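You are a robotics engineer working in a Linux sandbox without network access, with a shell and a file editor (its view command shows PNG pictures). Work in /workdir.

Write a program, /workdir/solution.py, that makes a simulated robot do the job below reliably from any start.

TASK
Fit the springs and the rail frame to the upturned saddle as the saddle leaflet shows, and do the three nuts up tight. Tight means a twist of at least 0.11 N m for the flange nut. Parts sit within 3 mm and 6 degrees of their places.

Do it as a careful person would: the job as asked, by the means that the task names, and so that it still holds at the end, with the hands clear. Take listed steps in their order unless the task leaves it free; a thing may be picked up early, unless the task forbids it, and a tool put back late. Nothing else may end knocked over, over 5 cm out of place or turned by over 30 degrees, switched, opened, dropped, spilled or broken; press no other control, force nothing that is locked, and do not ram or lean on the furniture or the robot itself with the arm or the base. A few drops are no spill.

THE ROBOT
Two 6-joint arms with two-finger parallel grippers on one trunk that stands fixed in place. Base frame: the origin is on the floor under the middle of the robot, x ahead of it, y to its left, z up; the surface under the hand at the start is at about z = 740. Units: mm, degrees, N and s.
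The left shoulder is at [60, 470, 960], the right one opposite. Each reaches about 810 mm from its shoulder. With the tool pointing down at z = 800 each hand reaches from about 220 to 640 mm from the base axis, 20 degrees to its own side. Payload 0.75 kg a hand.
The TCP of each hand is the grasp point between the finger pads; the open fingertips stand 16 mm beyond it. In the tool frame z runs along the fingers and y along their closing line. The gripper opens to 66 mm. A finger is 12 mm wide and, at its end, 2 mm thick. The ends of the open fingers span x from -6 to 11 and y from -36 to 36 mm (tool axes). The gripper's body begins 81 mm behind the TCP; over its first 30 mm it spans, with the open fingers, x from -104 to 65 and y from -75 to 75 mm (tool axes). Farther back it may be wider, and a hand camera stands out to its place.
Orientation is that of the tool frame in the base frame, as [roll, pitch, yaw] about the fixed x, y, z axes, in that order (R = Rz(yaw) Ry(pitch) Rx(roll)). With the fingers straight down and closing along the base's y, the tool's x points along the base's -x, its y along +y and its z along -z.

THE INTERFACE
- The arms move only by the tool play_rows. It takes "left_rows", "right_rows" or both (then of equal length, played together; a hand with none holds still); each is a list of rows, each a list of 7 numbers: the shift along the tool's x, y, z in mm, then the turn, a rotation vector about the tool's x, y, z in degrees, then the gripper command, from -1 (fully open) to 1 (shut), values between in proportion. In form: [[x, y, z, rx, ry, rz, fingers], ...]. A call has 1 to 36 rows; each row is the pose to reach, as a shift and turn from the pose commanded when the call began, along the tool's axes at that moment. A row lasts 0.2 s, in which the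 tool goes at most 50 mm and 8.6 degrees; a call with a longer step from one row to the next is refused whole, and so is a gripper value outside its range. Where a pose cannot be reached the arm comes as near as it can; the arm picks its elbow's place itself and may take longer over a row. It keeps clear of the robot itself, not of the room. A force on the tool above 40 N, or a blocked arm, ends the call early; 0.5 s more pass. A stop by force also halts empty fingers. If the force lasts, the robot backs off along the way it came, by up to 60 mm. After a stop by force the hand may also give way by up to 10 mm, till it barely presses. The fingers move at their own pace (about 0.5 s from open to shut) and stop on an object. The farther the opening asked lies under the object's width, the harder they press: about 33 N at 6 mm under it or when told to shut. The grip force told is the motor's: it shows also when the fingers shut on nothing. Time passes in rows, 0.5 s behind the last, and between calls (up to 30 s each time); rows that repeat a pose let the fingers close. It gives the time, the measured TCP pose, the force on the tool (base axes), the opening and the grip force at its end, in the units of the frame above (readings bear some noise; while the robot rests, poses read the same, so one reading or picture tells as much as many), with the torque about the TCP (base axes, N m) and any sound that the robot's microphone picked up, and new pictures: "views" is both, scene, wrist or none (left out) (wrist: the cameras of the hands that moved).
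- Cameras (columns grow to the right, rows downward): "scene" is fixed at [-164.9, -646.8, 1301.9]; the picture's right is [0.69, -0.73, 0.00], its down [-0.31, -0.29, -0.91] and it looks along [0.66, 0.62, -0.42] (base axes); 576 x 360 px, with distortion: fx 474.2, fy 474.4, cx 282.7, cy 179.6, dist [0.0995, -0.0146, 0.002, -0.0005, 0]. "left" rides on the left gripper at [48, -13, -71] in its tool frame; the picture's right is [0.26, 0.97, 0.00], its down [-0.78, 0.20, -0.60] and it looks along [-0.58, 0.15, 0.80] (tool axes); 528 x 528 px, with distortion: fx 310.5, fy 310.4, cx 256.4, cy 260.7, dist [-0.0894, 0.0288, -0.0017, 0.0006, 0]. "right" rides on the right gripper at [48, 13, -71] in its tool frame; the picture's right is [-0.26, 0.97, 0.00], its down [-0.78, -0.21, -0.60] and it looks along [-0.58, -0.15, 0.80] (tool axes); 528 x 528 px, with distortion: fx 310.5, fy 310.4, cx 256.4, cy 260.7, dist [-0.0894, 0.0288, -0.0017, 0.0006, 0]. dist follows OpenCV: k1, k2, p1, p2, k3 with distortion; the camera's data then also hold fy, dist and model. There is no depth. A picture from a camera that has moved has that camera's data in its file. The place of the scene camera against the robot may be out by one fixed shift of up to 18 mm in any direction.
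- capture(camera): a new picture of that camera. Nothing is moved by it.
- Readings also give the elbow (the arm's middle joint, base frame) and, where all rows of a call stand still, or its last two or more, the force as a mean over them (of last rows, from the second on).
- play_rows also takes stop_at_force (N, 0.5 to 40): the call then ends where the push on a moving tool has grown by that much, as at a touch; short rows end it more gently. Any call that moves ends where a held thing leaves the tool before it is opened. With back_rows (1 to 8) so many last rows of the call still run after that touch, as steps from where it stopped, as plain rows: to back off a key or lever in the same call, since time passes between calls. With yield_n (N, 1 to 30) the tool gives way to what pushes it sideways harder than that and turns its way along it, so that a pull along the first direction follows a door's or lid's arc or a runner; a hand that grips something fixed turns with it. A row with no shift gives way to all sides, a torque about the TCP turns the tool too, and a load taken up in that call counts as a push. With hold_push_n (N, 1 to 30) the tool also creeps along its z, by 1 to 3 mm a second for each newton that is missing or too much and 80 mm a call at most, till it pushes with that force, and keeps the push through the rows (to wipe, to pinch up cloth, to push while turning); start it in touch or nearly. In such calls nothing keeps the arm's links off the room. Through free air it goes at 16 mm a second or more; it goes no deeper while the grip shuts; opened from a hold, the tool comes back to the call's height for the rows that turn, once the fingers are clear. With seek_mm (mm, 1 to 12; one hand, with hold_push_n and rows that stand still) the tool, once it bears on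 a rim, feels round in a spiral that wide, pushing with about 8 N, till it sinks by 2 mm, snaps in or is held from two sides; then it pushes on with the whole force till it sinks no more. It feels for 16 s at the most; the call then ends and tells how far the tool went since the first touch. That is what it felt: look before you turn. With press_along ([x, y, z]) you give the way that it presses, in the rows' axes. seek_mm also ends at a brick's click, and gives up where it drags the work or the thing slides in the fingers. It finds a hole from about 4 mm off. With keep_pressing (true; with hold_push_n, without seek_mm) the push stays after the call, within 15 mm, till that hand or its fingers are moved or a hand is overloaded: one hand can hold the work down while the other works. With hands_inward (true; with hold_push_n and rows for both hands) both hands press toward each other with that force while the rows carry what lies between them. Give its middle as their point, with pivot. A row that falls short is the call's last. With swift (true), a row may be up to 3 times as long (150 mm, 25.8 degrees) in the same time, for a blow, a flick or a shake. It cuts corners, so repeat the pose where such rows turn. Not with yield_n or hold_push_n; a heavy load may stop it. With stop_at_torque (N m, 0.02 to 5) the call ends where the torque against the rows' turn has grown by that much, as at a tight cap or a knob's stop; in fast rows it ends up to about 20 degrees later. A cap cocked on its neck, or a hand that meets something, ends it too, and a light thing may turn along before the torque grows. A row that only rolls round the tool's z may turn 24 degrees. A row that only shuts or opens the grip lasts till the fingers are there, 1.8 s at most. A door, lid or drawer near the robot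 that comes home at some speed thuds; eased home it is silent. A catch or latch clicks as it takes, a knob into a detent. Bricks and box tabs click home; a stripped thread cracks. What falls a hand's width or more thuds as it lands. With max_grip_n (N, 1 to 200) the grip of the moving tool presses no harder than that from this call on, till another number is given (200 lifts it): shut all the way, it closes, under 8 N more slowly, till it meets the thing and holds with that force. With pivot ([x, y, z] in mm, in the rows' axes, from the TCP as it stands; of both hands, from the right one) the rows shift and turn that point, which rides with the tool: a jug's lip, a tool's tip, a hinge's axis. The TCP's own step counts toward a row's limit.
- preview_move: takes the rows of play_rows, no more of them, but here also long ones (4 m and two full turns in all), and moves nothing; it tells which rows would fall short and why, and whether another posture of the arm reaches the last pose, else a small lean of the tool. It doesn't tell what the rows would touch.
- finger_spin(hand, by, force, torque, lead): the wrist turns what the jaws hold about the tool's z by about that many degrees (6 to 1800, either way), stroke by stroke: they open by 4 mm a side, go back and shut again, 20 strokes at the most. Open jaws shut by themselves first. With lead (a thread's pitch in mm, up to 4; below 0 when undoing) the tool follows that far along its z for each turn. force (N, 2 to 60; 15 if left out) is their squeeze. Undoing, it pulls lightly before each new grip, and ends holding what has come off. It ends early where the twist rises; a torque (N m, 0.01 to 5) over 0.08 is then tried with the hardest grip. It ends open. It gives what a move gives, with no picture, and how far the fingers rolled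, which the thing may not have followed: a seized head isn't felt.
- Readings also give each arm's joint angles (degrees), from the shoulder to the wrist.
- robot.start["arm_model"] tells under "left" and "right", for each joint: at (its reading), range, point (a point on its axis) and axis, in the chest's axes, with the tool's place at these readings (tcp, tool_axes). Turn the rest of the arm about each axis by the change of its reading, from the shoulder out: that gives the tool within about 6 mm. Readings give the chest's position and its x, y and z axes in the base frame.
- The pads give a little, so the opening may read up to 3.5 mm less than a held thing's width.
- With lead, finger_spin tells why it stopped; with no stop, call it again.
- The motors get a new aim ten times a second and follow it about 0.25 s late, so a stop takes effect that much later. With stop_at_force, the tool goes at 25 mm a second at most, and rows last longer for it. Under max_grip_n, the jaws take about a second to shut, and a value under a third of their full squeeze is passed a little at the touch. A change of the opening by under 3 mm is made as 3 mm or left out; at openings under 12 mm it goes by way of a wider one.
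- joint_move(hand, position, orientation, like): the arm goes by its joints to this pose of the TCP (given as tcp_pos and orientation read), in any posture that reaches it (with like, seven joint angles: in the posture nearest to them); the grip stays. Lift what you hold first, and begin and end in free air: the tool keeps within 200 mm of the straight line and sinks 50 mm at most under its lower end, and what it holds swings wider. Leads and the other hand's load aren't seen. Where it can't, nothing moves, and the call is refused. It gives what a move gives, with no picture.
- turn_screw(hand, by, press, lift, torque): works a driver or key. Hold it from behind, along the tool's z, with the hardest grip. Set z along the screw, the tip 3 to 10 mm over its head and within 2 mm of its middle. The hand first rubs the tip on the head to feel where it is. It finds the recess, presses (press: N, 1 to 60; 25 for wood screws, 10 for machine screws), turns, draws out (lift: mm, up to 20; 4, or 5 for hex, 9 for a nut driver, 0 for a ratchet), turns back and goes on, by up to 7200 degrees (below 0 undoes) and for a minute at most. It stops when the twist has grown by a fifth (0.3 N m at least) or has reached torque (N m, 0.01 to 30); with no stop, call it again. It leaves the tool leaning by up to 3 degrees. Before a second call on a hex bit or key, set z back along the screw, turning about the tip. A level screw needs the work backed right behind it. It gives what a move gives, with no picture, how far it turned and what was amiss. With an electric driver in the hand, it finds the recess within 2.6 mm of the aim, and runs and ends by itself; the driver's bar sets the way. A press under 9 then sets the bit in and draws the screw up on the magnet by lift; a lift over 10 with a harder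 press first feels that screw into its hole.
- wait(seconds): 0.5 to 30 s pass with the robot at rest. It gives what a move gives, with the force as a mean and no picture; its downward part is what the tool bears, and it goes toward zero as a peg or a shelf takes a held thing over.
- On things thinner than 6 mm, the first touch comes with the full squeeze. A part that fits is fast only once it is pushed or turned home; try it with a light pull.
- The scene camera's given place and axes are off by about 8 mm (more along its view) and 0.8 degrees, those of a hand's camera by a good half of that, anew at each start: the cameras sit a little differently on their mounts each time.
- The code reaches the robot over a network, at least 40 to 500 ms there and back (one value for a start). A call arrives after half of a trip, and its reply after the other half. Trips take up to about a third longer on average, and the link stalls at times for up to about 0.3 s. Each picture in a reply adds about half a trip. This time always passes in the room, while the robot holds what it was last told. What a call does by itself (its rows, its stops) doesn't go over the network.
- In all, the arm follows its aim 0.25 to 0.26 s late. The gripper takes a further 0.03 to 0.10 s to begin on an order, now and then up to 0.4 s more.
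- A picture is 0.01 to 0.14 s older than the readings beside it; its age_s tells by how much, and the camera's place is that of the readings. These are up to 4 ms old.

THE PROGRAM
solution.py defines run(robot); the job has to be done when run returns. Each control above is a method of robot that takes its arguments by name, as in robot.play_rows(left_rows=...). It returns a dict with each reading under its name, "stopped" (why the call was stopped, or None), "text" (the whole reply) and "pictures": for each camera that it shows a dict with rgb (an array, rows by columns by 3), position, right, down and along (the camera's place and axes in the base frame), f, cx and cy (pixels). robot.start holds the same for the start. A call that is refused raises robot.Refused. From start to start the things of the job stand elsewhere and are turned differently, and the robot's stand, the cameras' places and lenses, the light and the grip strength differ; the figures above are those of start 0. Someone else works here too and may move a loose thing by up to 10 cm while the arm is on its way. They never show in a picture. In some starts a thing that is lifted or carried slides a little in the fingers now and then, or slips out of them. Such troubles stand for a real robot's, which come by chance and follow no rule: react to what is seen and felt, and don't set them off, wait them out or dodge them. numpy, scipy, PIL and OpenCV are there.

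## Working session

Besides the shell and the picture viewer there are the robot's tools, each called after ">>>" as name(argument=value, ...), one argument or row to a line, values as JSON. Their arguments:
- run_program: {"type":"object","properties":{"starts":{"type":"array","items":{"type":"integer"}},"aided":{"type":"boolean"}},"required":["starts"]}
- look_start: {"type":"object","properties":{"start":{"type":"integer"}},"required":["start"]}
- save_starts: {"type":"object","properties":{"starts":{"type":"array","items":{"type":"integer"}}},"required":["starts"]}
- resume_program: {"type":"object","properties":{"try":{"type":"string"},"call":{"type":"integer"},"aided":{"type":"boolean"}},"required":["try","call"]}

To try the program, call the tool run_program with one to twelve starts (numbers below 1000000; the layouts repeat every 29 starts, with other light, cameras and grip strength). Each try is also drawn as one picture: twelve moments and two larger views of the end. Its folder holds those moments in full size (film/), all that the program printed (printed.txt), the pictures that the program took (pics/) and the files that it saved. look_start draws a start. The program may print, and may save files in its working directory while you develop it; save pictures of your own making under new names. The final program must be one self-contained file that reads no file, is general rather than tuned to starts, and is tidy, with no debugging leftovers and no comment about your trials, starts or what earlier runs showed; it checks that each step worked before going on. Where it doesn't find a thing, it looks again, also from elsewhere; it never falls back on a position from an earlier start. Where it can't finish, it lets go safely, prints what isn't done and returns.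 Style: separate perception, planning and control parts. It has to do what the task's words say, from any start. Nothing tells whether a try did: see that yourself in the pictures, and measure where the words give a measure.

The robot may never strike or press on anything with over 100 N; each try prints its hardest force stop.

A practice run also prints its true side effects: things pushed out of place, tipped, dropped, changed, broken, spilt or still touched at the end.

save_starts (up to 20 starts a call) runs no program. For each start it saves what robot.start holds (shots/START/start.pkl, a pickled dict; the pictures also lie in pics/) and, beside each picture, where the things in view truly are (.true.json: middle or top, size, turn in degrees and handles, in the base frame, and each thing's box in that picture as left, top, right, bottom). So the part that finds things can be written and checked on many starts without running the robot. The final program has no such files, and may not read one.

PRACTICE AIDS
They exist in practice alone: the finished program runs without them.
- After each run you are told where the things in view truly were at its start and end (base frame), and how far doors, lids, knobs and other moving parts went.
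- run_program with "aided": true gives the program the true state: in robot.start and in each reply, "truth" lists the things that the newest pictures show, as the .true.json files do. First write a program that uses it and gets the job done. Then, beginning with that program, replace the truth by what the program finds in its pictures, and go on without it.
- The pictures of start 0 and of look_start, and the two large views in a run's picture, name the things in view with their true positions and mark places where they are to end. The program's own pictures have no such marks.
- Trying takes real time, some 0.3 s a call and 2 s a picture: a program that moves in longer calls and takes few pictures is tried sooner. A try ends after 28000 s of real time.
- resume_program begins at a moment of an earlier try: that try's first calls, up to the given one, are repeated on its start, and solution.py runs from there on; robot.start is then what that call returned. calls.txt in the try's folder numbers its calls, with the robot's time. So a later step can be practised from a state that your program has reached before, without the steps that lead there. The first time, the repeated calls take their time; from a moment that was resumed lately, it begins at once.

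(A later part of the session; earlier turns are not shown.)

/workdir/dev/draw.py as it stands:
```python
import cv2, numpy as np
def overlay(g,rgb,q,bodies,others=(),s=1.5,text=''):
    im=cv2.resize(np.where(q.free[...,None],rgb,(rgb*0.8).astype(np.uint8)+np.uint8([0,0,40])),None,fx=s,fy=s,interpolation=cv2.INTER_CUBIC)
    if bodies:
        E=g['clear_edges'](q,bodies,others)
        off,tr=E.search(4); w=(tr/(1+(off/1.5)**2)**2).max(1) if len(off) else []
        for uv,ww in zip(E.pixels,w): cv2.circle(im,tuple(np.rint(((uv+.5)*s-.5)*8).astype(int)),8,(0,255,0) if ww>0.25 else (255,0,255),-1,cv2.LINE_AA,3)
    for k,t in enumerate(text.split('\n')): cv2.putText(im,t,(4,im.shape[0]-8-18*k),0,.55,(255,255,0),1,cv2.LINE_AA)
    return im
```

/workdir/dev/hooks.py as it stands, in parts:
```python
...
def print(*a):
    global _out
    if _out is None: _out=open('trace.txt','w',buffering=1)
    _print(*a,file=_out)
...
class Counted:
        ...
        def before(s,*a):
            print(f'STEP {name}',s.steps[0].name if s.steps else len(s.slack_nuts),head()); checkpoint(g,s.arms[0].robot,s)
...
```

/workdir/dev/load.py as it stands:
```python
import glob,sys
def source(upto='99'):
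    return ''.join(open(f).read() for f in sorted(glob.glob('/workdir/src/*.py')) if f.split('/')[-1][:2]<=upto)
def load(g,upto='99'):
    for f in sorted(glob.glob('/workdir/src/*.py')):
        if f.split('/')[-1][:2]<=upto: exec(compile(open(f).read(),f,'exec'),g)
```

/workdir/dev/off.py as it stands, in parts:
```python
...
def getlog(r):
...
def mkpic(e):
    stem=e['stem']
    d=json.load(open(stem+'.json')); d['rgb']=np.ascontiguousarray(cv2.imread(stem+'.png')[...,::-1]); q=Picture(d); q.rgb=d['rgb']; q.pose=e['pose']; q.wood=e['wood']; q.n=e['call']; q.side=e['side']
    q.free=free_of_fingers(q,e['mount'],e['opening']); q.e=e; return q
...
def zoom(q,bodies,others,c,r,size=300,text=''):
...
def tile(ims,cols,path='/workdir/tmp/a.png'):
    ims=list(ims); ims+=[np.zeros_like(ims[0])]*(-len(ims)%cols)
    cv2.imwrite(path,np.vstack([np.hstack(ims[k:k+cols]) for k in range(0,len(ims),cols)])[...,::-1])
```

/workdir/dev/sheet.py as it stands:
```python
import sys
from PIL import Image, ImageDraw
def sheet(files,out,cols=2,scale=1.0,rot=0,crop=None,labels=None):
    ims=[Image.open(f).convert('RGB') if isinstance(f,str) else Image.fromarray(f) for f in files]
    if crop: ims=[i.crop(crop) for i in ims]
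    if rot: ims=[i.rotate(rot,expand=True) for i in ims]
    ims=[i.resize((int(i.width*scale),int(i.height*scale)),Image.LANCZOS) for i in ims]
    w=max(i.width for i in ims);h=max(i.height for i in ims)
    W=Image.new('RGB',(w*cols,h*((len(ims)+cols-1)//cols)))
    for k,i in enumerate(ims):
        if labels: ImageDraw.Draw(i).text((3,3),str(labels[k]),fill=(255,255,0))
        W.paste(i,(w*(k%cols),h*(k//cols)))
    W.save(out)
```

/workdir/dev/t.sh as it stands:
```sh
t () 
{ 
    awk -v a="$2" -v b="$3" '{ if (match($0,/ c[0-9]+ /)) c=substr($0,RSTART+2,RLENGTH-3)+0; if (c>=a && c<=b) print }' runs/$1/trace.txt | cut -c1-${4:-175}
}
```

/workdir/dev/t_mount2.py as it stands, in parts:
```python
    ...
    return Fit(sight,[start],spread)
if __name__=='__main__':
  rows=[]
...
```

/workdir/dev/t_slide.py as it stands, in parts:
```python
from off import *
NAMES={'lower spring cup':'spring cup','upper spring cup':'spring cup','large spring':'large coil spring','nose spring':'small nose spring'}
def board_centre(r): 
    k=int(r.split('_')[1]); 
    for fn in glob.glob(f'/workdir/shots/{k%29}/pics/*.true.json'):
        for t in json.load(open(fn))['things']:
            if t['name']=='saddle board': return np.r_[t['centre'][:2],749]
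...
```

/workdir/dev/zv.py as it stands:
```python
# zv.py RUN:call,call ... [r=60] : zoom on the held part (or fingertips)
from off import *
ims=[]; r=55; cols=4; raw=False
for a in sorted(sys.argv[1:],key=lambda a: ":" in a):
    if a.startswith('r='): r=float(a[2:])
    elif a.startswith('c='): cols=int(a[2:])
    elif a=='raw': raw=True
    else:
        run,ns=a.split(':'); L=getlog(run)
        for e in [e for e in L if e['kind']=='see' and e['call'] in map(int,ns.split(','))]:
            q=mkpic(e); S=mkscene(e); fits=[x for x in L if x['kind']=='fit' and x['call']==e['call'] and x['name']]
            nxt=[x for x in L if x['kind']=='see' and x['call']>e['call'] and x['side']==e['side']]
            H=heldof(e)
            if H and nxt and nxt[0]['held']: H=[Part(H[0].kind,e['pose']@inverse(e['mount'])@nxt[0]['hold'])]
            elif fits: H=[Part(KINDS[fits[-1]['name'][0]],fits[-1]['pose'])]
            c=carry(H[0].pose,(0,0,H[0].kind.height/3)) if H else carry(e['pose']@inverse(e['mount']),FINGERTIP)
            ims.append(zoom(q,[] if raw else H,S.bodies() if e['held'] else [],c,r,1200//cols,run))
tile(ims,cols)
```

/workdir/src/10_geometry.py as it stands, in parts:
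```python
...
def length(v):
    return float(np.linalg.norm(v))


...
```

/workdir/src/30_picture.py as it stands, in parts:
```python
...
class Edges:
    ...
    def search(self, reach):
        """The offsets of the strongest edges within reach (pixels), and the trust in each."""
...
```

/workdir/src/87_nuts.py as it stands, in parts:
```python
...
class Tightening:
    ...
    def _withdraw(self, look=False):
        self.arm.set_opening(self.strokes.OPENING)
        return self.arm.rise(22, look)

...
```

```bash
cd /workdir; source dev/t.sh; grep "PLAN large\|FOUND large" runs/029_start191/trace.txt | cut -c1-150; t 029_start191 45 47 160; echo; grep "PLAN large\|FOUND large" runs/029_start196/trace.txt | cut -c1-150; t 029_start196 101 103 160;  t 029_start196 122 124 160; python3 dev/zv.py 029_191:46,47 029_190:86,87,104,105 029_196:103,124 r=60 c=4
```

```text
  FOUND large spring [-164.7 46.2 -4.0] [-0 -14 0]
  FOUND large spring [15.1 259.3 0.0] [-0 -0 0]
  FOUND large spring [-164.7 46.2 -4.0] [-0 -14 0]
  FOUND large spring [14.8 259.8 0.0] [0 -0 -0]
PLAN large spring left cost 0.4+0.3 pitch 15->10 yaw -107->-44 from [-164.7 46.2 -4.0] to [34.3 81.2 26.3]
  FOUND large spring [14.9 259.5 0.0] [-0 0 -0]
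  FOUND large spring [-154.2 39.5 10.8] [-120 15 120]
  FOUND large spring [15.0 259.8 0.0] [-0 -0 -0]
  FOUND large spring [-155.1 39.9 10.8] [-120 14 120]
  FOUND large spring [14.3 260.1 0.0] [-0 0 0]
  FOUND large spring [-155.1 39.0 10.8] [-119 16 119]
  FOUND large spring [14.3 260.1 0.0] [-0 0 0]
  FOUND large spring [-154.2 39.8 10.8] [-121 13 121]
PLAN large spring left cost 0.1+0.3 pitch 10->10 yaw -15->-44 from [14.3 260.1 0.0] to [33.9 81.9 26.3]
PLAN large spring left cost 1.6+3.4 pitch 10->80 yaw -12->-119 from [-213.0 52.1 10.8] to [-85.8 79.8 26.3]
  l c45 t151 rt392 tip [-86.2 80.3 59.3] err [0.6 0.3 -1.1 0.0 0.1 0.1] q [-47 -40 65 -6 64 -16] F [1 -2 -2] tw -0.00 op 54.2
  see#45 left share 0.73 n 370 d [-0.1 -0.1 0.0 0.1 -0.0 -0.0] |u| 1.1 sd [0.15 0.21 0.17] saddle [0.1 0.6 0.6]
  ON SADDLE lower spring cup [0.0 0.0 0.0 0.0 0.0 0.0]
STEP fit large spring on the far stud c45 t151 rt392
PLAN large spring left cost 0.4+0.3 pitch 15->10 yaw -107->-44 from [-164.7 46.2 -4.0] to [34.3 81.2 26.3]
  l c46 t157 rt400 tip [-173.3 46.6 83.2] err [0.1 0.7 -1.0 0.2 0.1 -0.1] q [-60 -55 89 3 41 42] F [0 0 -4] tw 0.00 op 66.0
  see#46 left share 0.71 n 500 d [0.6 1.1 -0.4 0.2 0.2 0.1] |u| 1.5 sd [0.31 0.29 0.49] saddle [0.1 0.7 0.6]
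    fit(pin_down) #46 share 0.70 n 161 d [0.8 -2.5 -1.1 -0.5 -1.2 0.0] at [-163.9 43.7 -5.2] tilt [-15.5 0.5]
    fit(_resight) #46 share 0.43 n 161 d [1.4 -0.1 0.0 0.0 0.0 0.0] at [-178.7 43.2 -9.0] tilt [0.0 -0.0]
    fit(_resight) #46 share 0.69 n 161 d [0.1 0.0 0.0 0.0 0.0 0.0] at [-165.1 45.0 -4.0] tilt [-14.3 -0.0]
  l c47 t160 rt405 tip [-175.5 43.8 47.4] err [-1.8 -0.9 0.3 0.1 0.0 -0.4] q [-61 -51 90 4 36 40] F [-0 -1 0] tw -0.06 op 51.2
  see#47 left share 0.75 n 338 d [-0.3 0.5 -0.2 0.1 0.1 0.1] |u| 0.7 sd [0.30 0.23 0.41] saddle [0.1 0.7 0.7]
    fit(pin_down) #47 share 0.25 n 156 d [-0.0 0.7 0.1 -0.4 -0.9 0.0] at [-165.1 45.7 -3.9] tilt [-15.3 0.4]
    fit(_resight) #47 share 0.28 n 148 d [-1.1 0.5 0.0 0.0 0.0 0.0] at [-181.9 44.5 -9.0] tilt [0.0 0.0]
    fit(_resight) #47 share 0.25 n 137 d [-3.4 2.7 0.0 0.0 0.0 0.0] at [-169.5 49.0 -4.0] tilt [-14.3 0.0]
SAY c47 t160 rt405 Setback: the large spring is not where it was.
JOB recover c47 t160 rt405

  FOUND large spring [-126.5 397.9 -9.0] [0 -0 -0]
  FOUND large spring [113.8 -12.0 0.0] [0 -0 -0]
  FOUND large spring [-126.6 398.4 -9.0] [0 -0 0]
  FOUND large spring [113.5 -13.1 0.0] [0 -0 0]
  FOUND large spring [-127.6 398.2 -9.0] [0 0 -0]
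PLAN large spring left cost 1.9+1.1 pitch 30->30 yaw 30->-45 from [-127.6 398.2 -9.0] to [34.6 78.5 26.3]
  FOUND large spring [64.2 -34.4 0.0] [0 -0 0]
  FOUND large spring [57.0 74.7 0.0] [0 -0 -0]
  FOUND large spring [63.2 -35.2 0.0] [-0 0 -0]
PLAN large spring right cost 0.2+0.1 pitch 10->10 yaw 30->45 from [63.2 -35.2 0.0] to [-85.1 79.2 26.3]
  FOUND large spring [63.4 -35.3 0.0] [-0 -0 0]
  FOUND large spring [63.5 -35.4 0.0] [0 0 0]
PLAN large spring right cost 0.3+0.2 pitch 15->15 yaw 60->45 from [63.5 -35.4 0.0] to [-85.4 79.1 26.3]
  FOUND large spring [63.5 -34.8 0.0] [-0 -0 0]
  FOUND large spring [63.6 -35.1 0.0] [0 0 -0]
PLAN large spring right cost 0.3+0.2 pitch 15->15 yaw -0->45 from [63.6 -35.1 0.0] to [-85.3 79.0 26.3]
  r c101 t428 rt778 tip [112.6 -126.3 101.1] err [-0.5 -0.6 1.2 -0.2 0.0 0.2] q [19 -28 38 19 75 -75] F [-10 -3 -2] tw 0.01 op 66.0
  see#101 right share 0.76 n 267 d [-0.0 -0.4 -0.1 0.0 0.0 -0.0] |u| 0.6 sd [0.39 0.54 0.41] saddle [-0.3 -0.9 -0.2]
  FOUND rail frame [-105.8 -297.3 12.9] [-10 -10 78]
  FOUND large spring [63.2 -35.2 0.0] [-0 0 -0]
  FOUND upper spring cup [-20.2 330.0 4.0] [0 -0 -0]
  FOUND upper spring cup [-95.3 330.0 4.0] [-0 -0 0]
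  FOUND cross brace [70.5 285.4 9.0] [-0 0 90]
  FOUND nose spring [118.3 -63.8 0.0] [-0 -0 -0]
  FOUND flange nut [75.4 -239.3 8.0] [-0 0 2]
  FOUND flange nut [75.0 -301.6 8.0] [0 0 -0]
  FOUND flange nut [75.3 -177.3 8.0] [0 0 9]
PLAN large spring right cost 0.2+0.1 pitch 10->10 yaw 30->45 from [63.2 -35.2 0.0] to [-85.1 79.2 26.3]
  r c102 t456 rt825 tip [63.9 -34.4 89.6] err [0.6 0.5 0.4 0.4 -0.2 -0.1] q [35 -28 38 -1 72 2] F [8 5 -1] tw -0.02 op 66.0
  see#102 right share 0.86 n 115 d [0.0 0.1 0.3 0.1 -0.0 -0.0] |u| 0.4 sd [0.35 0.51 0.73] saddle [-0.2 -0.9 -0.2]
    fit(pin_down) #102 share 0.59 n 161 d [1.7 -2.1 -2.1 -1.6 -0.7 -0.0] at [64.9 -37.3 -2.1] tilt [-0.7 1.6]
    fit(_resight) #102 share 0.51 n 161 d [0.3 -0.2 0.0 0.0 0.0 0.0] at [63.5 -36.1 0.0] tilt [0.0 -0.0]
  r c103 t458 rt828 tip [62.2 -36.5 52.0] err [-1.3 -0.4 -0.0 -0.1 0.2 0.1] q [35 -25 40 -1 68 2] F [-3 -2 -1] tw 0.05 op 51.0
  see#103 right share 0.92 n 57 d [-0.0 0.0 -0.0 -0.0 -0.0 0.0] |u| 0.3 sd [0.30 0.52 0.61] saddle [-0.3 -0.9 -0.2]
    fit(pin_down) #103 share 0.46 n 127 d [1.7 2.6 -0.5 1.7 -1.1 -0.0] at [65.2 -33.5 -0.5] tilt [-1.1 -1.7]
    fit(_resight) #103 share 0.37 n 153 d [2.1 1.3 0.0 0.0 0.0 0.0] at [65.8 -34.1 0.0] tilt [-0.0 -0.0]
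SAY c103 t458 rt828 Setback: the large spring is not where it was.
JOB recover c103 t458 rt828
  r c122 t545 rt916 tip [113.8 -125.9 101.9] err [0.3 -0.6 2.3 -0.1 -0.2 0.1] q [19 -28 38 19 75 -75] F [-3 -2 -0] tw -0.02 op 66.0
  see#122 right share 0.74 n 323 d [0.1 -0.1 -0.2 -0.0 0.0 -0.1] |u| 0.5 sd [0.30 0.53 0.39] saddle [-0.5 -1.0 -0.1]
  FOUND rail frame [-105.7 -297.3 12.9] [-10 -10 78]
  FOUND large spring [63.5 -35.4 0.0] [0 0 0]
  FOUND upper spring cup [-95.3 330.0 4.0] [0 0 -0]
  FOUND upper spring cup [-20.1 330.0 4.0] [-0 -0 0]
  FOUND cross brace [70.5 285.4 9.0] [0 -0 90]
  FOUND nose spring [118.4 -63.7 0.0] [-0 0 -0]
  FOUND flange nut [75.5 -239.5 8.0] [0 -0 -1]
  FOUND flange nut [75.1 -301.6 8.0] [0 0 -6]
  FOUND flange nut [75.4 -177.4 8.0] [0 0 3]
PLAN large spring right cost 0.3+0.2 pitch 15->15 yaw 60->45 from [63.5 -35.4 0.0] to [-85.4 79.1 26.3]
  r c123 t567 rt949 tip [62.4 -34.8 89.1] err [-1.2 0.3 -0.0 -0.1 0.0 -0.1] q [33 -31 45 7 65 -34] F [-6 -4 -3] tw 0.03 op 66.0
  see#123 right share 0.85 n 178 d [0.1 0.1 0.0 -0.0 -0.1 0.0] |u| 0.5 sd [0.29 0.53 0.57] saddle [-0.6 -1.0 -0.1]
    fit(pin_down) #123 share 0.54 n 161 d [2.0 2.4 -2.0 0.8 -1.6 0.0] at [65.5 -33.1 -2.0] tilt [-1.6 -0.8]
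    fit(_resight) #123 share 0.50 n 161 d [0.2 0.0 0.0 0.0 0.0 0.0] at [63.3 -34.6 0.0] tilt [0.0 0.0]
  r c124 t570 rt952 tip [62.8 -34.5 51.8] err [-0.6 -0.1 -0.4 0.0 0.1 0.2] q [33 -28 47 8 60 -35] F [5 3 -0] tw 0.06 op 51.0
  see#124 right share 0.86 n 107 d [-0.1 0.3 0.5 0.1 0.0 -0.1] |u| 0.8 sd [0.27 0.56 0.46] saddle [-0.6 -1.0 -0.0]
    fit(pin_down) #124 share 0.45 n 161 d [1.8 1.9 -0.1 1.1 -1.5 0.0] at [65.1 -32.7 -0.1] tilt [-1.5 -1.1]
    fit(_resight) #124 share 0.42 n 161 d [1.2 1.6 0.0 0.0 0.0 0.0] at [64.7 -32.4 0.0] tilt [-0.0 0.0]
SAY c124 t570 rt952 Setback: the large spring is not where it was.
JOB recover c124 t570 rt952
```

View /workdir/tmp/a.png

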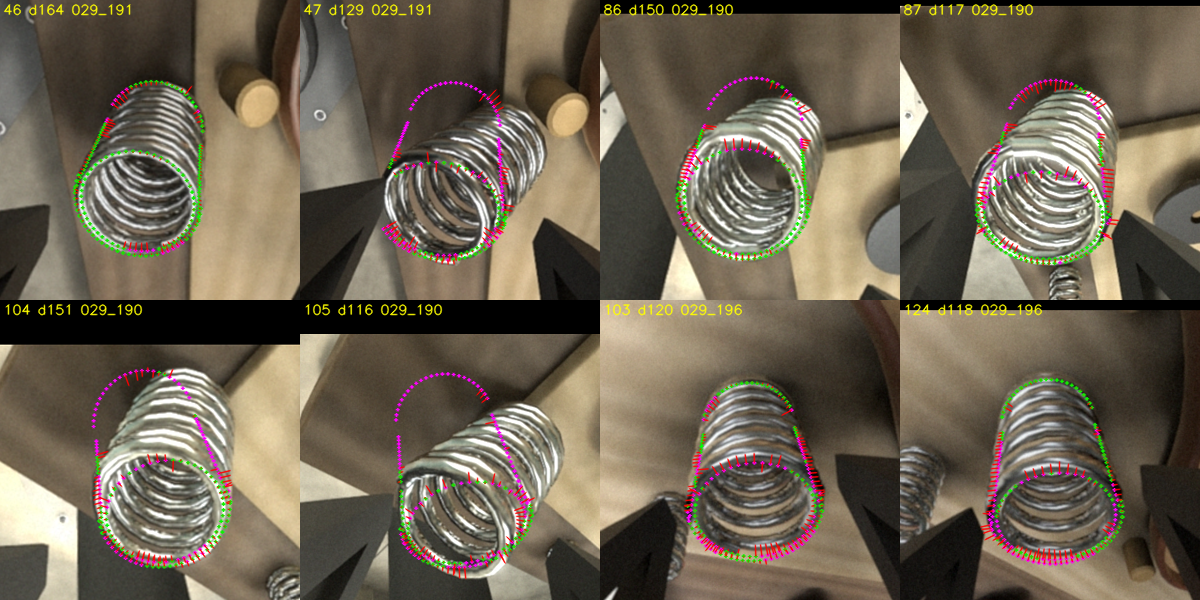

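```bash
cd /workdir/dev; cat > t_slips.py <<'EOF'
from t_slide import *
import re
n=0
for d in sorted(glob.glob('/workdir/runs/02[0-46-9]_start*')+glob.glob('/workdir/runs/03*_start*')):
    try: tr=open(d+'/trace.txt').read()
    except OSError: continue
    r=d.split('/')[-1].replace('start',''); n+=1
    for m in re.finditer(r'c(\d+) TEXT.*in row (\d+).*left the tool',tr):
        c=int(m.group(1)); before=tr[:m.start()]; plan=re.findall(r'PLAN (\w+ \w+)',before)[-1]
        phase=re.findall(r'^\s+(_\w+|set_opening)',before,re.M)[-1]; k=len(re.findall(r'^  [lr] c',before.split('set_opening')[-1],re.M))
        tip=re.search(r'tip (\[.*?\])',tr[m.end():]).group(1)
        L=getlog(r); B=board_centre(r); name={'lower spring':'spring cup','upper spring':'spring cup','large spring':'large coil spring','nose spring':'small nose spring'}.get(plan,plan)
        t0=np.array([float(x) for x in tip[1:-1].split()]); out=None
        for e in L:
            if e['kind']=='call' and c+1<e['call']<c+14:
                T=[t for t in e['reply'].get('truth') or [] if t['name']==name]
                for t in T:
                    p=np.array(t['centre'])-B
                    if out is None or length((p-t0)[:2])<=out[0]+.5: out=(length((p-t0)[:2]),f(p,0),t['tilt'])
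        print(r,c,plan,phase,k,'row',m.group(2),tip,'->',out and out[1:])
print(n)
EOF
python3 t_slips.py; cat /workdir/runs/025_start*/drops.txt | grep PART | awk -F'|' '{gsub("PART ","",$1); print $1"|"$4"|"$5}' | sort | awk -F'|' '{gsub(/\.0/,"",$2); gsub(/,/,"",$2); a[$1]=a[$1]" "$2":"$3} END{for(k in a) print k,a[k]}'
```

```text
020_7 109 nose spring set_opening 0 row 8 [-45.1 244.1 50.4] -> ('[-47 248 20]', 0)
022_39 140 rail frame set_opening 1 row 9 [-67.1 -264.8 111.4] -> ('[-61 -269 15]', 10)
022_51 408 flange nut set_opening 8 row 4 [-23.6 -91.6 82.6] -> ('[-25 -89 72]', 0)
022_54 160 nose spring set_opening 1 row 7 [-165.3 267.2 78.2] -> ('[-186 342 11]', 180)
022_54 478 flange nut set_opening 8 row 6 [-24.3 -93.1 82.6] -> ('[-27 -90 72]', 0)
022_60 431 flange nut set_opening 0 row 2 [-25.6 -90.4 102.8] -> ('[-26 -90 72]', 0)
024_98 111 rail frame set_opening 0 row 7 [-39.3 -247.4 82.2] -> ('[-40 -251 35]', 1)
027_154 261 flange nut set_opening 1 row 10 [-10.5 -97.9 100.2] -> ('[-16 -154 8]', 101)
027_164 60 large spring set_opening 1 row 11 [-12.6 114.2 137.9] -> ('[-52 172 19]', 90)
027_164 166 cross brace set_opening 1 row 5 [51.1 251.0 65.2] -> ('[64 282 11]', 0)
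027_166 90 upper spring set_opening 1 row 13 [26.9 113.9 129.9] -> ('[35 80 27]', 0)
029_179 66 large spring set_opening 0 row 7 [-39.4 400.1 57.1] -> ('[-40 401 21]', 0)
70
spring cup  [-1 157 13]:0 [-100 250 4]:0 [-114 190 12]:22 [-137 236 4]:180 [-20 190 14]:5 [-20 190 15]:12 [-20 331 8]:180 [-21 156 4]:0 [-21 190 12]:0 [-3 105 27]:0 [-3 247 4]:180 [-37 236 4]:180 [-4 153 4]:180 [-4 156 4]:180 [-47 155 4]:0 [-5 212 9]:14 [-51 180 4]:180 [-52 165 4]:0 [-52 174 4]:0 [-55 102 27]:0 [-56 101 27]:0 [-56 212 10]:17 [-57 102 27]:0 [-60 129 34]:0 [-62 192 4]:180 [-64 154 4]:180 [-65 153 4]:180 [-69 202 5]:176 [-71 132 42]:165 [-80 301 4]:180 [-82 214 5]:176 [-88 123 34]:0 [-91 162 9]:13 [-91 299 4]:180 [-92 211 11]:20 [-93 164 5]:176 [-93 303 4]:180 [-94 161 15]:33 [-96 190 12]:0 [-98 154 11]:144 [0 107 31]:10 [0 251 4]:180 [14 103 28]:179 [22 100 27]:0 [22 208 4]:180 [3 158 4]:0 [37 170 4]:0 [7 142 21]:63
cross brace  [-16 108 34]:1 [-19 100 25]:180 [-2 153 23]:23 [-6 128 37]:4 [-9 122 31]:10 [26 190 2]:0 [32 247 2]:180 [44 244 2]:0 [47 246 2]:0 [62 280 11]:0 [7 157 7]:31 [70 286 11]:0
small nose spring  [-1 14 31]:90 [-164 414 2]:90 [-166 413 2]:90 [-17 92 34]:90 [-180 227 2]:90 [-75 400 11]:0 [107 134 20]:0 [122 -65 20]:0 [124 -8 20]:0 [43 -7 20]:0 [51 -13 20]:0 [51 -68 11]:90
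large coil spring  [-100 56 58]:13 [-133 197 30]:0 [-133 221 30]:0 [-135 393 21]:0 [-173 100 11]:90 [-28 -6 40]:90 [-45 159 19]:90 [-47 179 19]:90 [-50 295 19]:90 [-53 172 19]:90 [-61 214 19]:90 [-62 247 19]:90 [-64 224 19]:90 [-69 220 19]:90 [110 151 19]:90 [117 130 19]:90 [17 278 30]:0 [22 159 30]:0 [58 152 30]:0 [82 194 21]:94
flange nut  [-12 -146 5]:0 [-2 49 27]:14 [-20 -110 30]:85 [-28 -52 25]:0 [-29 -43 25]:0 [-29 -58 25]:0 [-32 -108 28]:180 [-44 13 25]:0 [-58 10 25]:0 [10 -189 8]:101 [24 -187 5]:0 [29 -220 5]:0 [29 -60 8]:101 [30 -111 5]:0 [33 -217 5]:0 [34 -177 5]:180 [37 -290 8]:92 [40 -200 5]:0 [40 38 25]:0 [44 4 5]:0 [46 -192 5]:0 [46 -208 5]:180 [47 -171 5]:180 [47 -9 5]:0 [48 -227 5]:180 [48 -252 5]:180 [52 -198 5]:180 [55 -163 5]:0 [55 -182 8]:92 [59 -218 5]:0 [62 -267 5]:180 [67 -159 5]:0 [68 -160 5]:0 [69 -274 5]:0 [73 -160 5]:0 [8 -116 5]:180
rail frame  [-41 -252 37]:0 [-43 -138 27]:22 [-44 -151 24]:17 [-46 -233 35]:20 [-55 -43 31]:2 [-58 -101 27]:22 [-63 -169 23]:16 [-64 -55 30]:5 [-72 -215 20]:12 [-80 -216 13]:11 [-84 -268 15]:11 [-93 -184 30]:26
```

```bash
cd /workdir/dev; cat > drops.py <<'EOF'
from off import *
def cases():
    for d in sorted(glob.glob('/workdir/runs/025_start*')):
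        r=d.split('/')[-1].replace('start',''); lines=open(d+'/drops.txt').read().split('\n')
        c0=[int(l[8:]) for l in lines if l.startswith('SURVEY')][0]; P=[]
        for l in lines:
            if l.startswith('PART'):
                n,a,b,c,t,y=l[5:].split('|'); P.append(dict(name=n,a=int(a),b=int(b),c=np.array(eval(c)),tilt=float(t),yaw=float(y),run=r))
        yield r,c0,P
def loadrun(r,c0): return {e['call']:mkpic(e) for e in getlog(r) if e['kind']=='see' and e['call']>c0}
if __name__=='__main__':
    ims=[]
    for r,c0,P in cases():
        Q=None
        for p in P:
            if eval(sys.argv[1],dict(p,n=p['name'],z=p['c'][2],np=np)):
                Q=Q or loadrun(r,c0); qs=[Q[k] for k in range(p['a']+1,p['b']+1) if k in Q]
                if qs: ims.append(zoom(qs[len(qs)//2],[],[],p['c'],float(sys.argv[2]),200,f"{r[4:]} {p['c'][2]:.0f} {p['tilt']:.0f}"))
    tile(ims,6)
EOF
python3 drops.py "(n=='spring cup' and z>18) or (n=='flange nut' and (z>18 or 20<tilt<170)) or (n=='flange nut' and tilt>170 and c[0]<46)" 36
```

```text
(no output)
```

View /workdir/tmp/a.png

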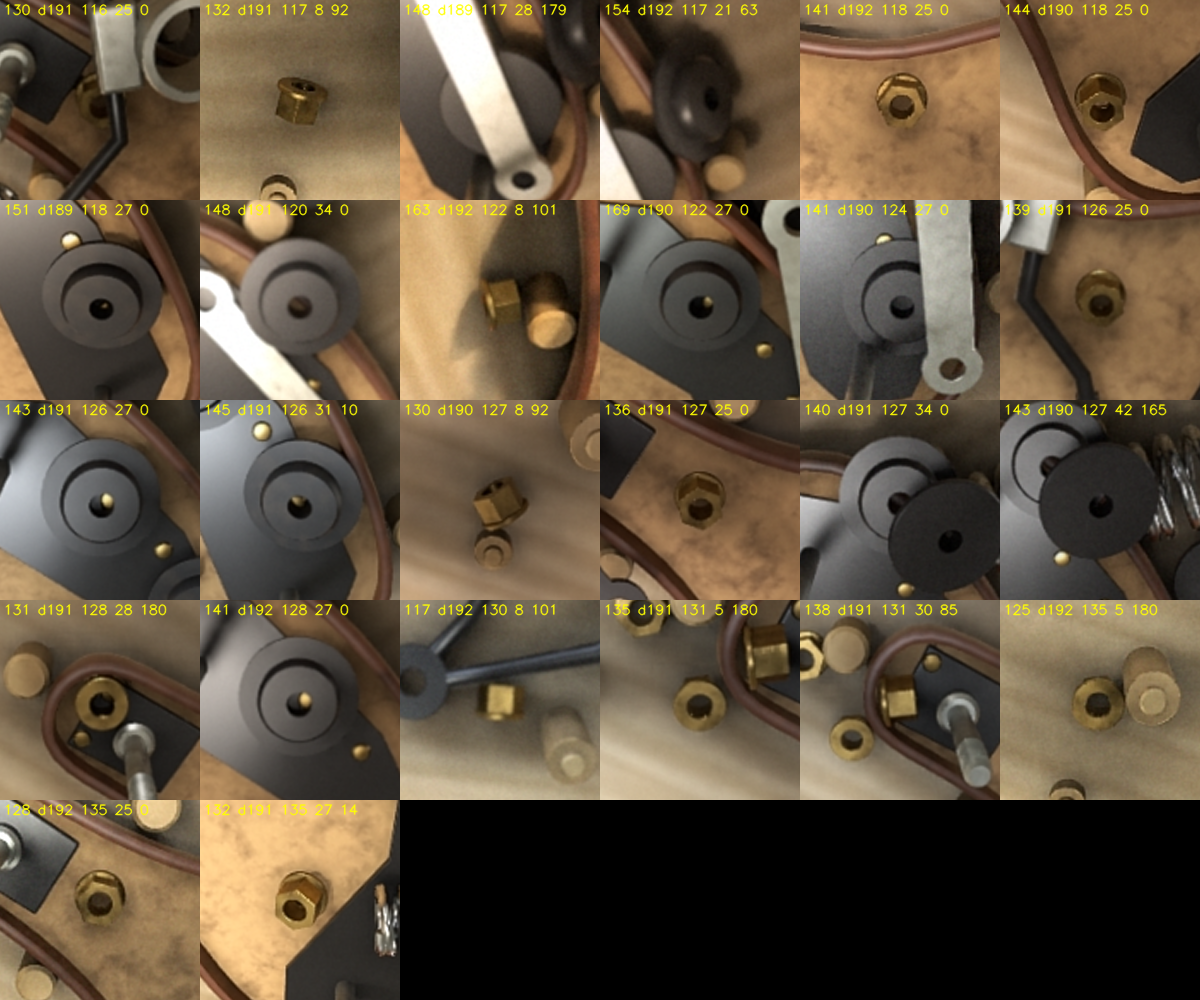

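```bash
cd /workdir; wc -l src/*.py; cat src/10_geometry.py src/20_solids.py
```

```text
   102 src/10_geometry.py
   217 src/20_solids.py
   250 src/30_picture.py
   283 src/40_kit.py
   132 src/50_kinematics.py
   337 src/60_scene.py
   345 src/70_planning.py
   255 src/80_arm.py
   179 src/85_handling.py
   145 src/87_nuts.py
   245 src/90_job.py
  2490 total
import copy
import itertools
from collections import namedtuple
from functools import cached_property

import cv2
import numpy as np
from scipy.interpolate import CubicSpline
from scipy.linalg import block_diag
from scipy.spatial import ConvexHull
from scipy.spatial.transform import Rotation


# ======================================================================================
# Geometry (mm and degrees; a pose is a 4 x 4 matrix)
# ======================================================================================

X_AXIS, Y_AXIS, Z_AXIS = np.eye(3)


def unit(v):
    v = np.asarray(v, float)
    return v / np.maximum(np.linalg.norm(v, axis=-1, keepdims=True), 1e-9)


def length(v):
    return float(np.linalg.norm(v))


def turn(rotvec):
    return cv2.Rodrigues(np.radians(np.asarray(rotvec, float)))[0]


def rotvec_of(matrix):
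    return Rotation.from_matrix(matrix[:3, :3]).as_rotvec(degrees=True)


def pose(place=(0, 0, 0), rotation=None):
    matrix = np.eye(4)
    matrix[:3, 3] = place
    if rotation is not None:
        matrix[:3, :3] = rotation
    return matrix


def flat_pose(x, y, z, yaw=0.0):
    return pose((x, y, z), turn(yaw * Z_AXIS))


def inverse(matrix):
    return pose(-matrix[:3, :3].T @ matrix[:3, 3], matrix[:3, :3].T)


def carry(matrix, points):
    return np.asarray(points, float) @ matrix[:3, :3].T + matrix[:3, 3]


def nudged(matrix, twist):
    """The pose shifted by twist[:3] and turned about its own origin by twist[3:]."""
    return pose(matrix[:3, 3] + twist[:3], turn(twist[3:]) @ matrix[:3, :3])


def twist_between(start, end):
    return np.r_[end[:3, 3] - start[:3, 3], rotvec_of(end[:3, :3] @ start[:3, :3].T)]


def shifted(matrix, shift):
    return pose(matrix[:3, 3] + shift, matrix[:3, :3])


def turned_about(matrix, point, rotvec):
    rotation = turn(rotvec)
    return pose(point + rotation @ (matrix[:3, 3] - point), rotation @ matrix[:3, :3])


def angle_between(a, b):
    return float(np.degrees(np.arctan2(length(np.cross(a, b)), np.dot(a, b))))


def swing(a, b):
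    """The shortest rotation vector that takes direction a to direction b."""
    return unit(np.cross(a, b)) * angle_between(a, b)


def bearing(v):
    return float(np.degrees(np.arctan2(v[1], v[0])))


def wrapped(angle, period=360.0):
    return (angle + period / 2) % period - period / 2


def circle(count):
    angles = (np.arange(count) + 0.5) * 2 * np.pi / count
    return np.c_[np.cos(angles), np.sin(angles), np.zeros(count)]


def along(start, end, step):
    count = max(1, int(round(length(np.subtract(end, start)) / step)))
    return start + (np.arange(count)[:, None] + 0.5) / count * np.subtract(end, start)


# ======================================================================================
# Solids: each gives its outline as seen from an eye, and where rays strike it
# ======================================================================================

DARK, LIGHT, IRON, STEEL, BRASS, COIL = range(6)    # how a solid stands out from what is behind it
WIRE, HOLE, CREASE = range(6, 9)                    # marks on a body: a bright line, a dark spot, any edge


def grazing(points, tangents, outward, eye, rounding):
    """Outline points of a rounded edge, with the normals of their planes through the eye."""
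    normals = unit(np.cross(tangents, points - eye))
    normals *= np.where(np.sum(normals * outward, 1) < 0, -1.0, 1.0)[:, None]
    return points + rounding * normals, normals


def wall_outline(base, outward, low, high, eye, rounding):
    """The outline of an upright wall: its far edge where it faces the eye, else its near one."""
    near, far = (high, low) if eye[2] > (low + high) / 2 else (low, high)
    facing = np.sum((eye - base) * outward, 1) > 0
    points = base - rounding * outward
    heights = np.where(facing, far, near)
    points[:, 2] = heights + rounding * np.sign((low + high) / 2 - heights)
    return (*grazing(points, np.cross(Z_AXIS, outward), outward, eye, rounding), facing)


def slab_span(eye, rays, low, high):
    rise = np.where(np.abs(rays[:, 2]) < 1e-6, 1e-6, rays[:, 2])
    a, b = (low - eye[2]) / rise, (high - eye[2]) / rise
    return np.maximum(np.minimum(a, b), 0.0), np.maximum(a, b)


class Rod:
    def __init__(self, start, end, radius, look, step=2.5):
        self.start, self.end = np.array(start, float), np.array(end, float)
        self.radius, self.look = radius, look
        self.axis, self.span = unit(self.end - self.start), length(self.end - self.start)
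        self.line = along(self.start, self.end, step)

    def outline(self, eye):
        side = unit(np.cross(self.axis, self.line - eye))
        normals = np.r_[side, -side]
        return np.r_[self.line, self.line] + self.radius * normals, normals

    def strike(self, eye, rays):
        offset, slant = self.start - eye, rays @ self.axis
        place = (slant * (rays @ offset) - offset @ self.axis) / np.maximum(1 - slant ** 2, 1e-6)
        nearest = offset + np.clip(place, 0, self.span)[:, None] * self.axis
        depth = np.sum(nearest * rays, 1)
        gap = np.sum(nearest ** 2, 1) - depth ** 2
        return np.where((gap < self.radius ** 2) & (depth > 0), depth, np.inf)

    def surface(self):
        return self.line, np.full(len(self.line), self.radius)


class Disc:
    """An upright cylinder, with or without a bore. edges: which of its edges show well."""

    def __init__(self, x, y, radius, low, high, look, bore=0.0, rounding=0.0, edges=("rim",), step=2.0):
        self.centre, self.radius, self.low, self.high = np.array([x, y, 0.0]), radius, low, high
        self.look, self.bore, self.rounding, self.edges = look, bore, rounding, edges
        self.ring = circle(max(10, int(round(2 * np.pi * radius / step))))
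        self.flank = Rod((x, y, low), (x, y, high), radius, look)

    def outline(self, eye):
        pieces = [(np.zeros((0, 3)), np.zeros((0, 3)))]
        if "rim" in self.edges or "top" in self.edges:
            points, normals, facing = wall_outline(self.centre + self.radius * self.ring, self.ring,
                                                   self.low, self.high, eye, self.rounding)
            keep = np.ones_like(facing) if "rim" in self.edges else ~facing
            pieces.append((points[keep], normals[keep]))
        if "flank" in self.edges and length((eye - self.centre)[:2]) > 2 * self.radius:
            pieces.append(self.flank.outline(eye))
        if "bore" in self.edges:
            ring = circle(16)
            pieces.append(wall_outline(self.centre + self.bore * ring, -ring, self.low, self.high, eye, 0)[:2])
        return tuple(np.concatenate(column) for column in zip(*pieces))

    def strike(self, eye, rays):
        enter, leave = slab_span(eye, rays, self.low, self.high)
        offset, flat = (eye - self.centre)[:2], rays[:, :2]
        speed, lead = np.maximum(np.sum(flat ** 2, 1), 1e-9), flat @ offset

        def radius2(depth):
            return offset @ offset + 2 * lead * depth + speed * depth ** 2

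        nearest = np.clip(-lead / speed, enter, np.maximum(leave, enter))
        struck = (leave > enter) & (radius2(nearest) < self.radius ** 2)
        struck &= np.maximum(radius2(enter), radius2(leave)) > self.bore ** 2
        side = (-lead - np.sqrt(np.maximum(lead ** 2 - speed * (offset @ offset - self.radius ** 2), 0))) / speed
        return np.where(struck, np.maximum(enter, side), np.inf)

    def surface(self):
        levels = np.linspace(self.low, self.high, 2 + int((self.high - self.low) / 6))
        rings = [self.centre + self.radius * self.ring[::2] + z * Z_AXIS for z in levels]
        rings.append(self.centre + self.radius / 2 * self.ring[::3] + self.high * Z_AXIS)
        points = np.concatenate(rings)
        return points, np.zeros(len(points))


class Ring:
    """A round mark on whichever of a body's level faces is turned to the eye. side: 1 its near part, -1 its far part."""

    def __init__(self, x, y, radius, low, high, look, side=0, step=2.0):
        self.centre, self.radius, self.low, self.high = np.array([x, y, 0.0]), radius, low, high
        self.look, self.side = look, side
        self.ring = circle(max(12, int(round(2 * np.pi * radius / step))))

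    def outline(self, eye):
        points = self.centre + self.radius * self.ring + (self.high if eye[2] > self.low else self.low) * Z_AXIS
        keep = self.side * np.sum(unit(eye - points) * self.ring, 1) >= 0.05 * abs(self.side)
        return grazing(points[keep], np.cross(Z_AXIS, self.ring[keep]), self.ring[keep], eye, 0)

    def strike(self, eye, rays):
        return np.full(len(rays), np.inf)

    def surface(self):
        return np.zeros((0, 3)), np.zeros(0)


class Prism:
    """An upright prism over a polygon that is given anticlockwise."""

    def __init__(self, corners, low, high, look, rounding=0.0, edges=("rim",), step=2.5):
        self.corners = np.c_[np.array(corners, float), np.zeros(len(corners))]
        self.low, self.high, self.look, self.rounding, self.edges = low, high, look, rounding, edges
        self.sides = np.roll(self.corners, -1, 0) - self.corners
        lines = [along(a, a + side, step) for a, side in zip(self.corners, self.sides)]
        self.base = np.concatenate(lines)
        self.outward = np.repeat(unit(np.cross(self.sides, Z_AXIS)), [len(line) for line in lines], 0)

    def outline(self, eye):
        points, normals, facing = wall_outline(self.base, self.outward, self.low, self.high, eye, self.rounding)
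        keep = np.full(len(points), "rim" in self.edges) | (~facing & ("top" in self.edges))
        return points[keep], normals[keep]

    def covers(self, points):
        above = self.corners[:, 1] > points[:, 1:2]
        run = self.sides[:, 0] / np.where(np.abs(self.sides[:, 1]) < 1e-9, 1e-9, self.sides[:, 1])
        crossing = self.corners[:, 0] + (points[:, 1:2] - self.corners[:, 1]) * run > points[:, :1]
        return np.sum((above != np.roll(above, -1, 1)) & crossing, 1) % 2 == 1

    def strike(self, eye, rays):
        enter, leave = slab_span(eye, rays, self.low, self.high)
        struck = np.full(len(rays), np.inf)
        for share in (1.0, 0.5, 0.0):
            depth = enter + share * (leave - enter)
            struck = np.where((leave > enter) & self.covers(eye + depth[:, None] * rays), depth, struck)
        return struck

    def surface(self):
        points = np.r_[self.base + self.low * Z_AXIS, self.base + self.high * Z_AXIS]
        return points, np.zeros(len(points))


class Skirt:
    """The saddle's wall, whose top is a round bead along a closed curve."""

    look = DARK

    def __init__(self, half_curve, height, radius, count=200):
        half = np.array(half_curve, float)
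        knots = np.r_[half, half[-2::-1] * (-1, 1)]
        steps = np.r_[0, np.cumsum(np.linalg.norm(np.diff(knots, axis=0), axis=1))]
        spline = CubicSpline(steps, knots, bc_type="periodic")
        places = np.arange(count) * steps[-1] / count
        self.line = np.c_[spline(places), np.full(count, height)]
        self.tangents = unit(np.c_[spline(places, 1), np.zeros(count)])
        self.outward = np.cross(self.tangents, Z_AXIS)
        self.height, self.radius = height, radius
        self.outer = Prism((self.line + radius * self.outward)[::4, :2], 0, height, DARK)
        self.inner = Prism((self.line - radius * self.outward)[::4, :2], 0, height, DARK)

    def outline(self, eye):
        sight = unit(self.line - eye)
        lean = np.sum(sight * self.outward, 1)
        side = np.sign(lean)[:, None] * self.outward
        points, normals = grazing(self.line, self.tangents, side, eye, self.radius)
        keep = (lean > 0.2) | (lean < -0.08)
        return points[keep], normals[keep]

    def strike(self, eye, rays):
        enter, leave = slab_span(eye, rays, 0.0, self.height)
        top, foot = eye + enter[:, None] * rays, eye + leave[:, None] * rays
        floor = top + (foot - top) * 0.3
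        inside = self.inner.covers(top) & self.inner.covers(floor)
        struck = (self.outer.covers(top) | self.outer.covers(floor) | self.outer.covers(foot)) & ~inside
        return np.where(struck & (leave > enter), enter, np.inf)

    def surface(self):
        return self.line, np.full(len(self.line), self.radius)


class Hull:
    """The convex hull of some points; it only hides and obstructs."""

    def __init__(self, points):
        self.planes = np.unique(np.round(ConvexHull(points).equations, 6), axis=0)

    def hides(self, eye, rays, margin):
        height, rate = self.planes[:, :3] @ eye + self.planes[:, 3] - margin, rays @ self.planes[:, :3].T
        depth = -height / np.where(np.abs(rate) < 1e-9, 1e-9, rate)
        return np.where(rate < 0, depth, 0).max(1) < np.where(rate >= 0, depth, np.inf).min(1)

    def distance(self, points):
        return (self.planes[:, :3] @ points.T + self.planes[:, 3:]).max(0)


def box(x0, x1, y0, y1):
    return [(x0, y0), (x1, y0), (x1, y1), (x0, y1)]


def mirrored(half):
    """A polygon or point set from its half at x >= 0."""
    return list(half) + [(-x, y) for x, y in half[::-1] if x > 0]
```

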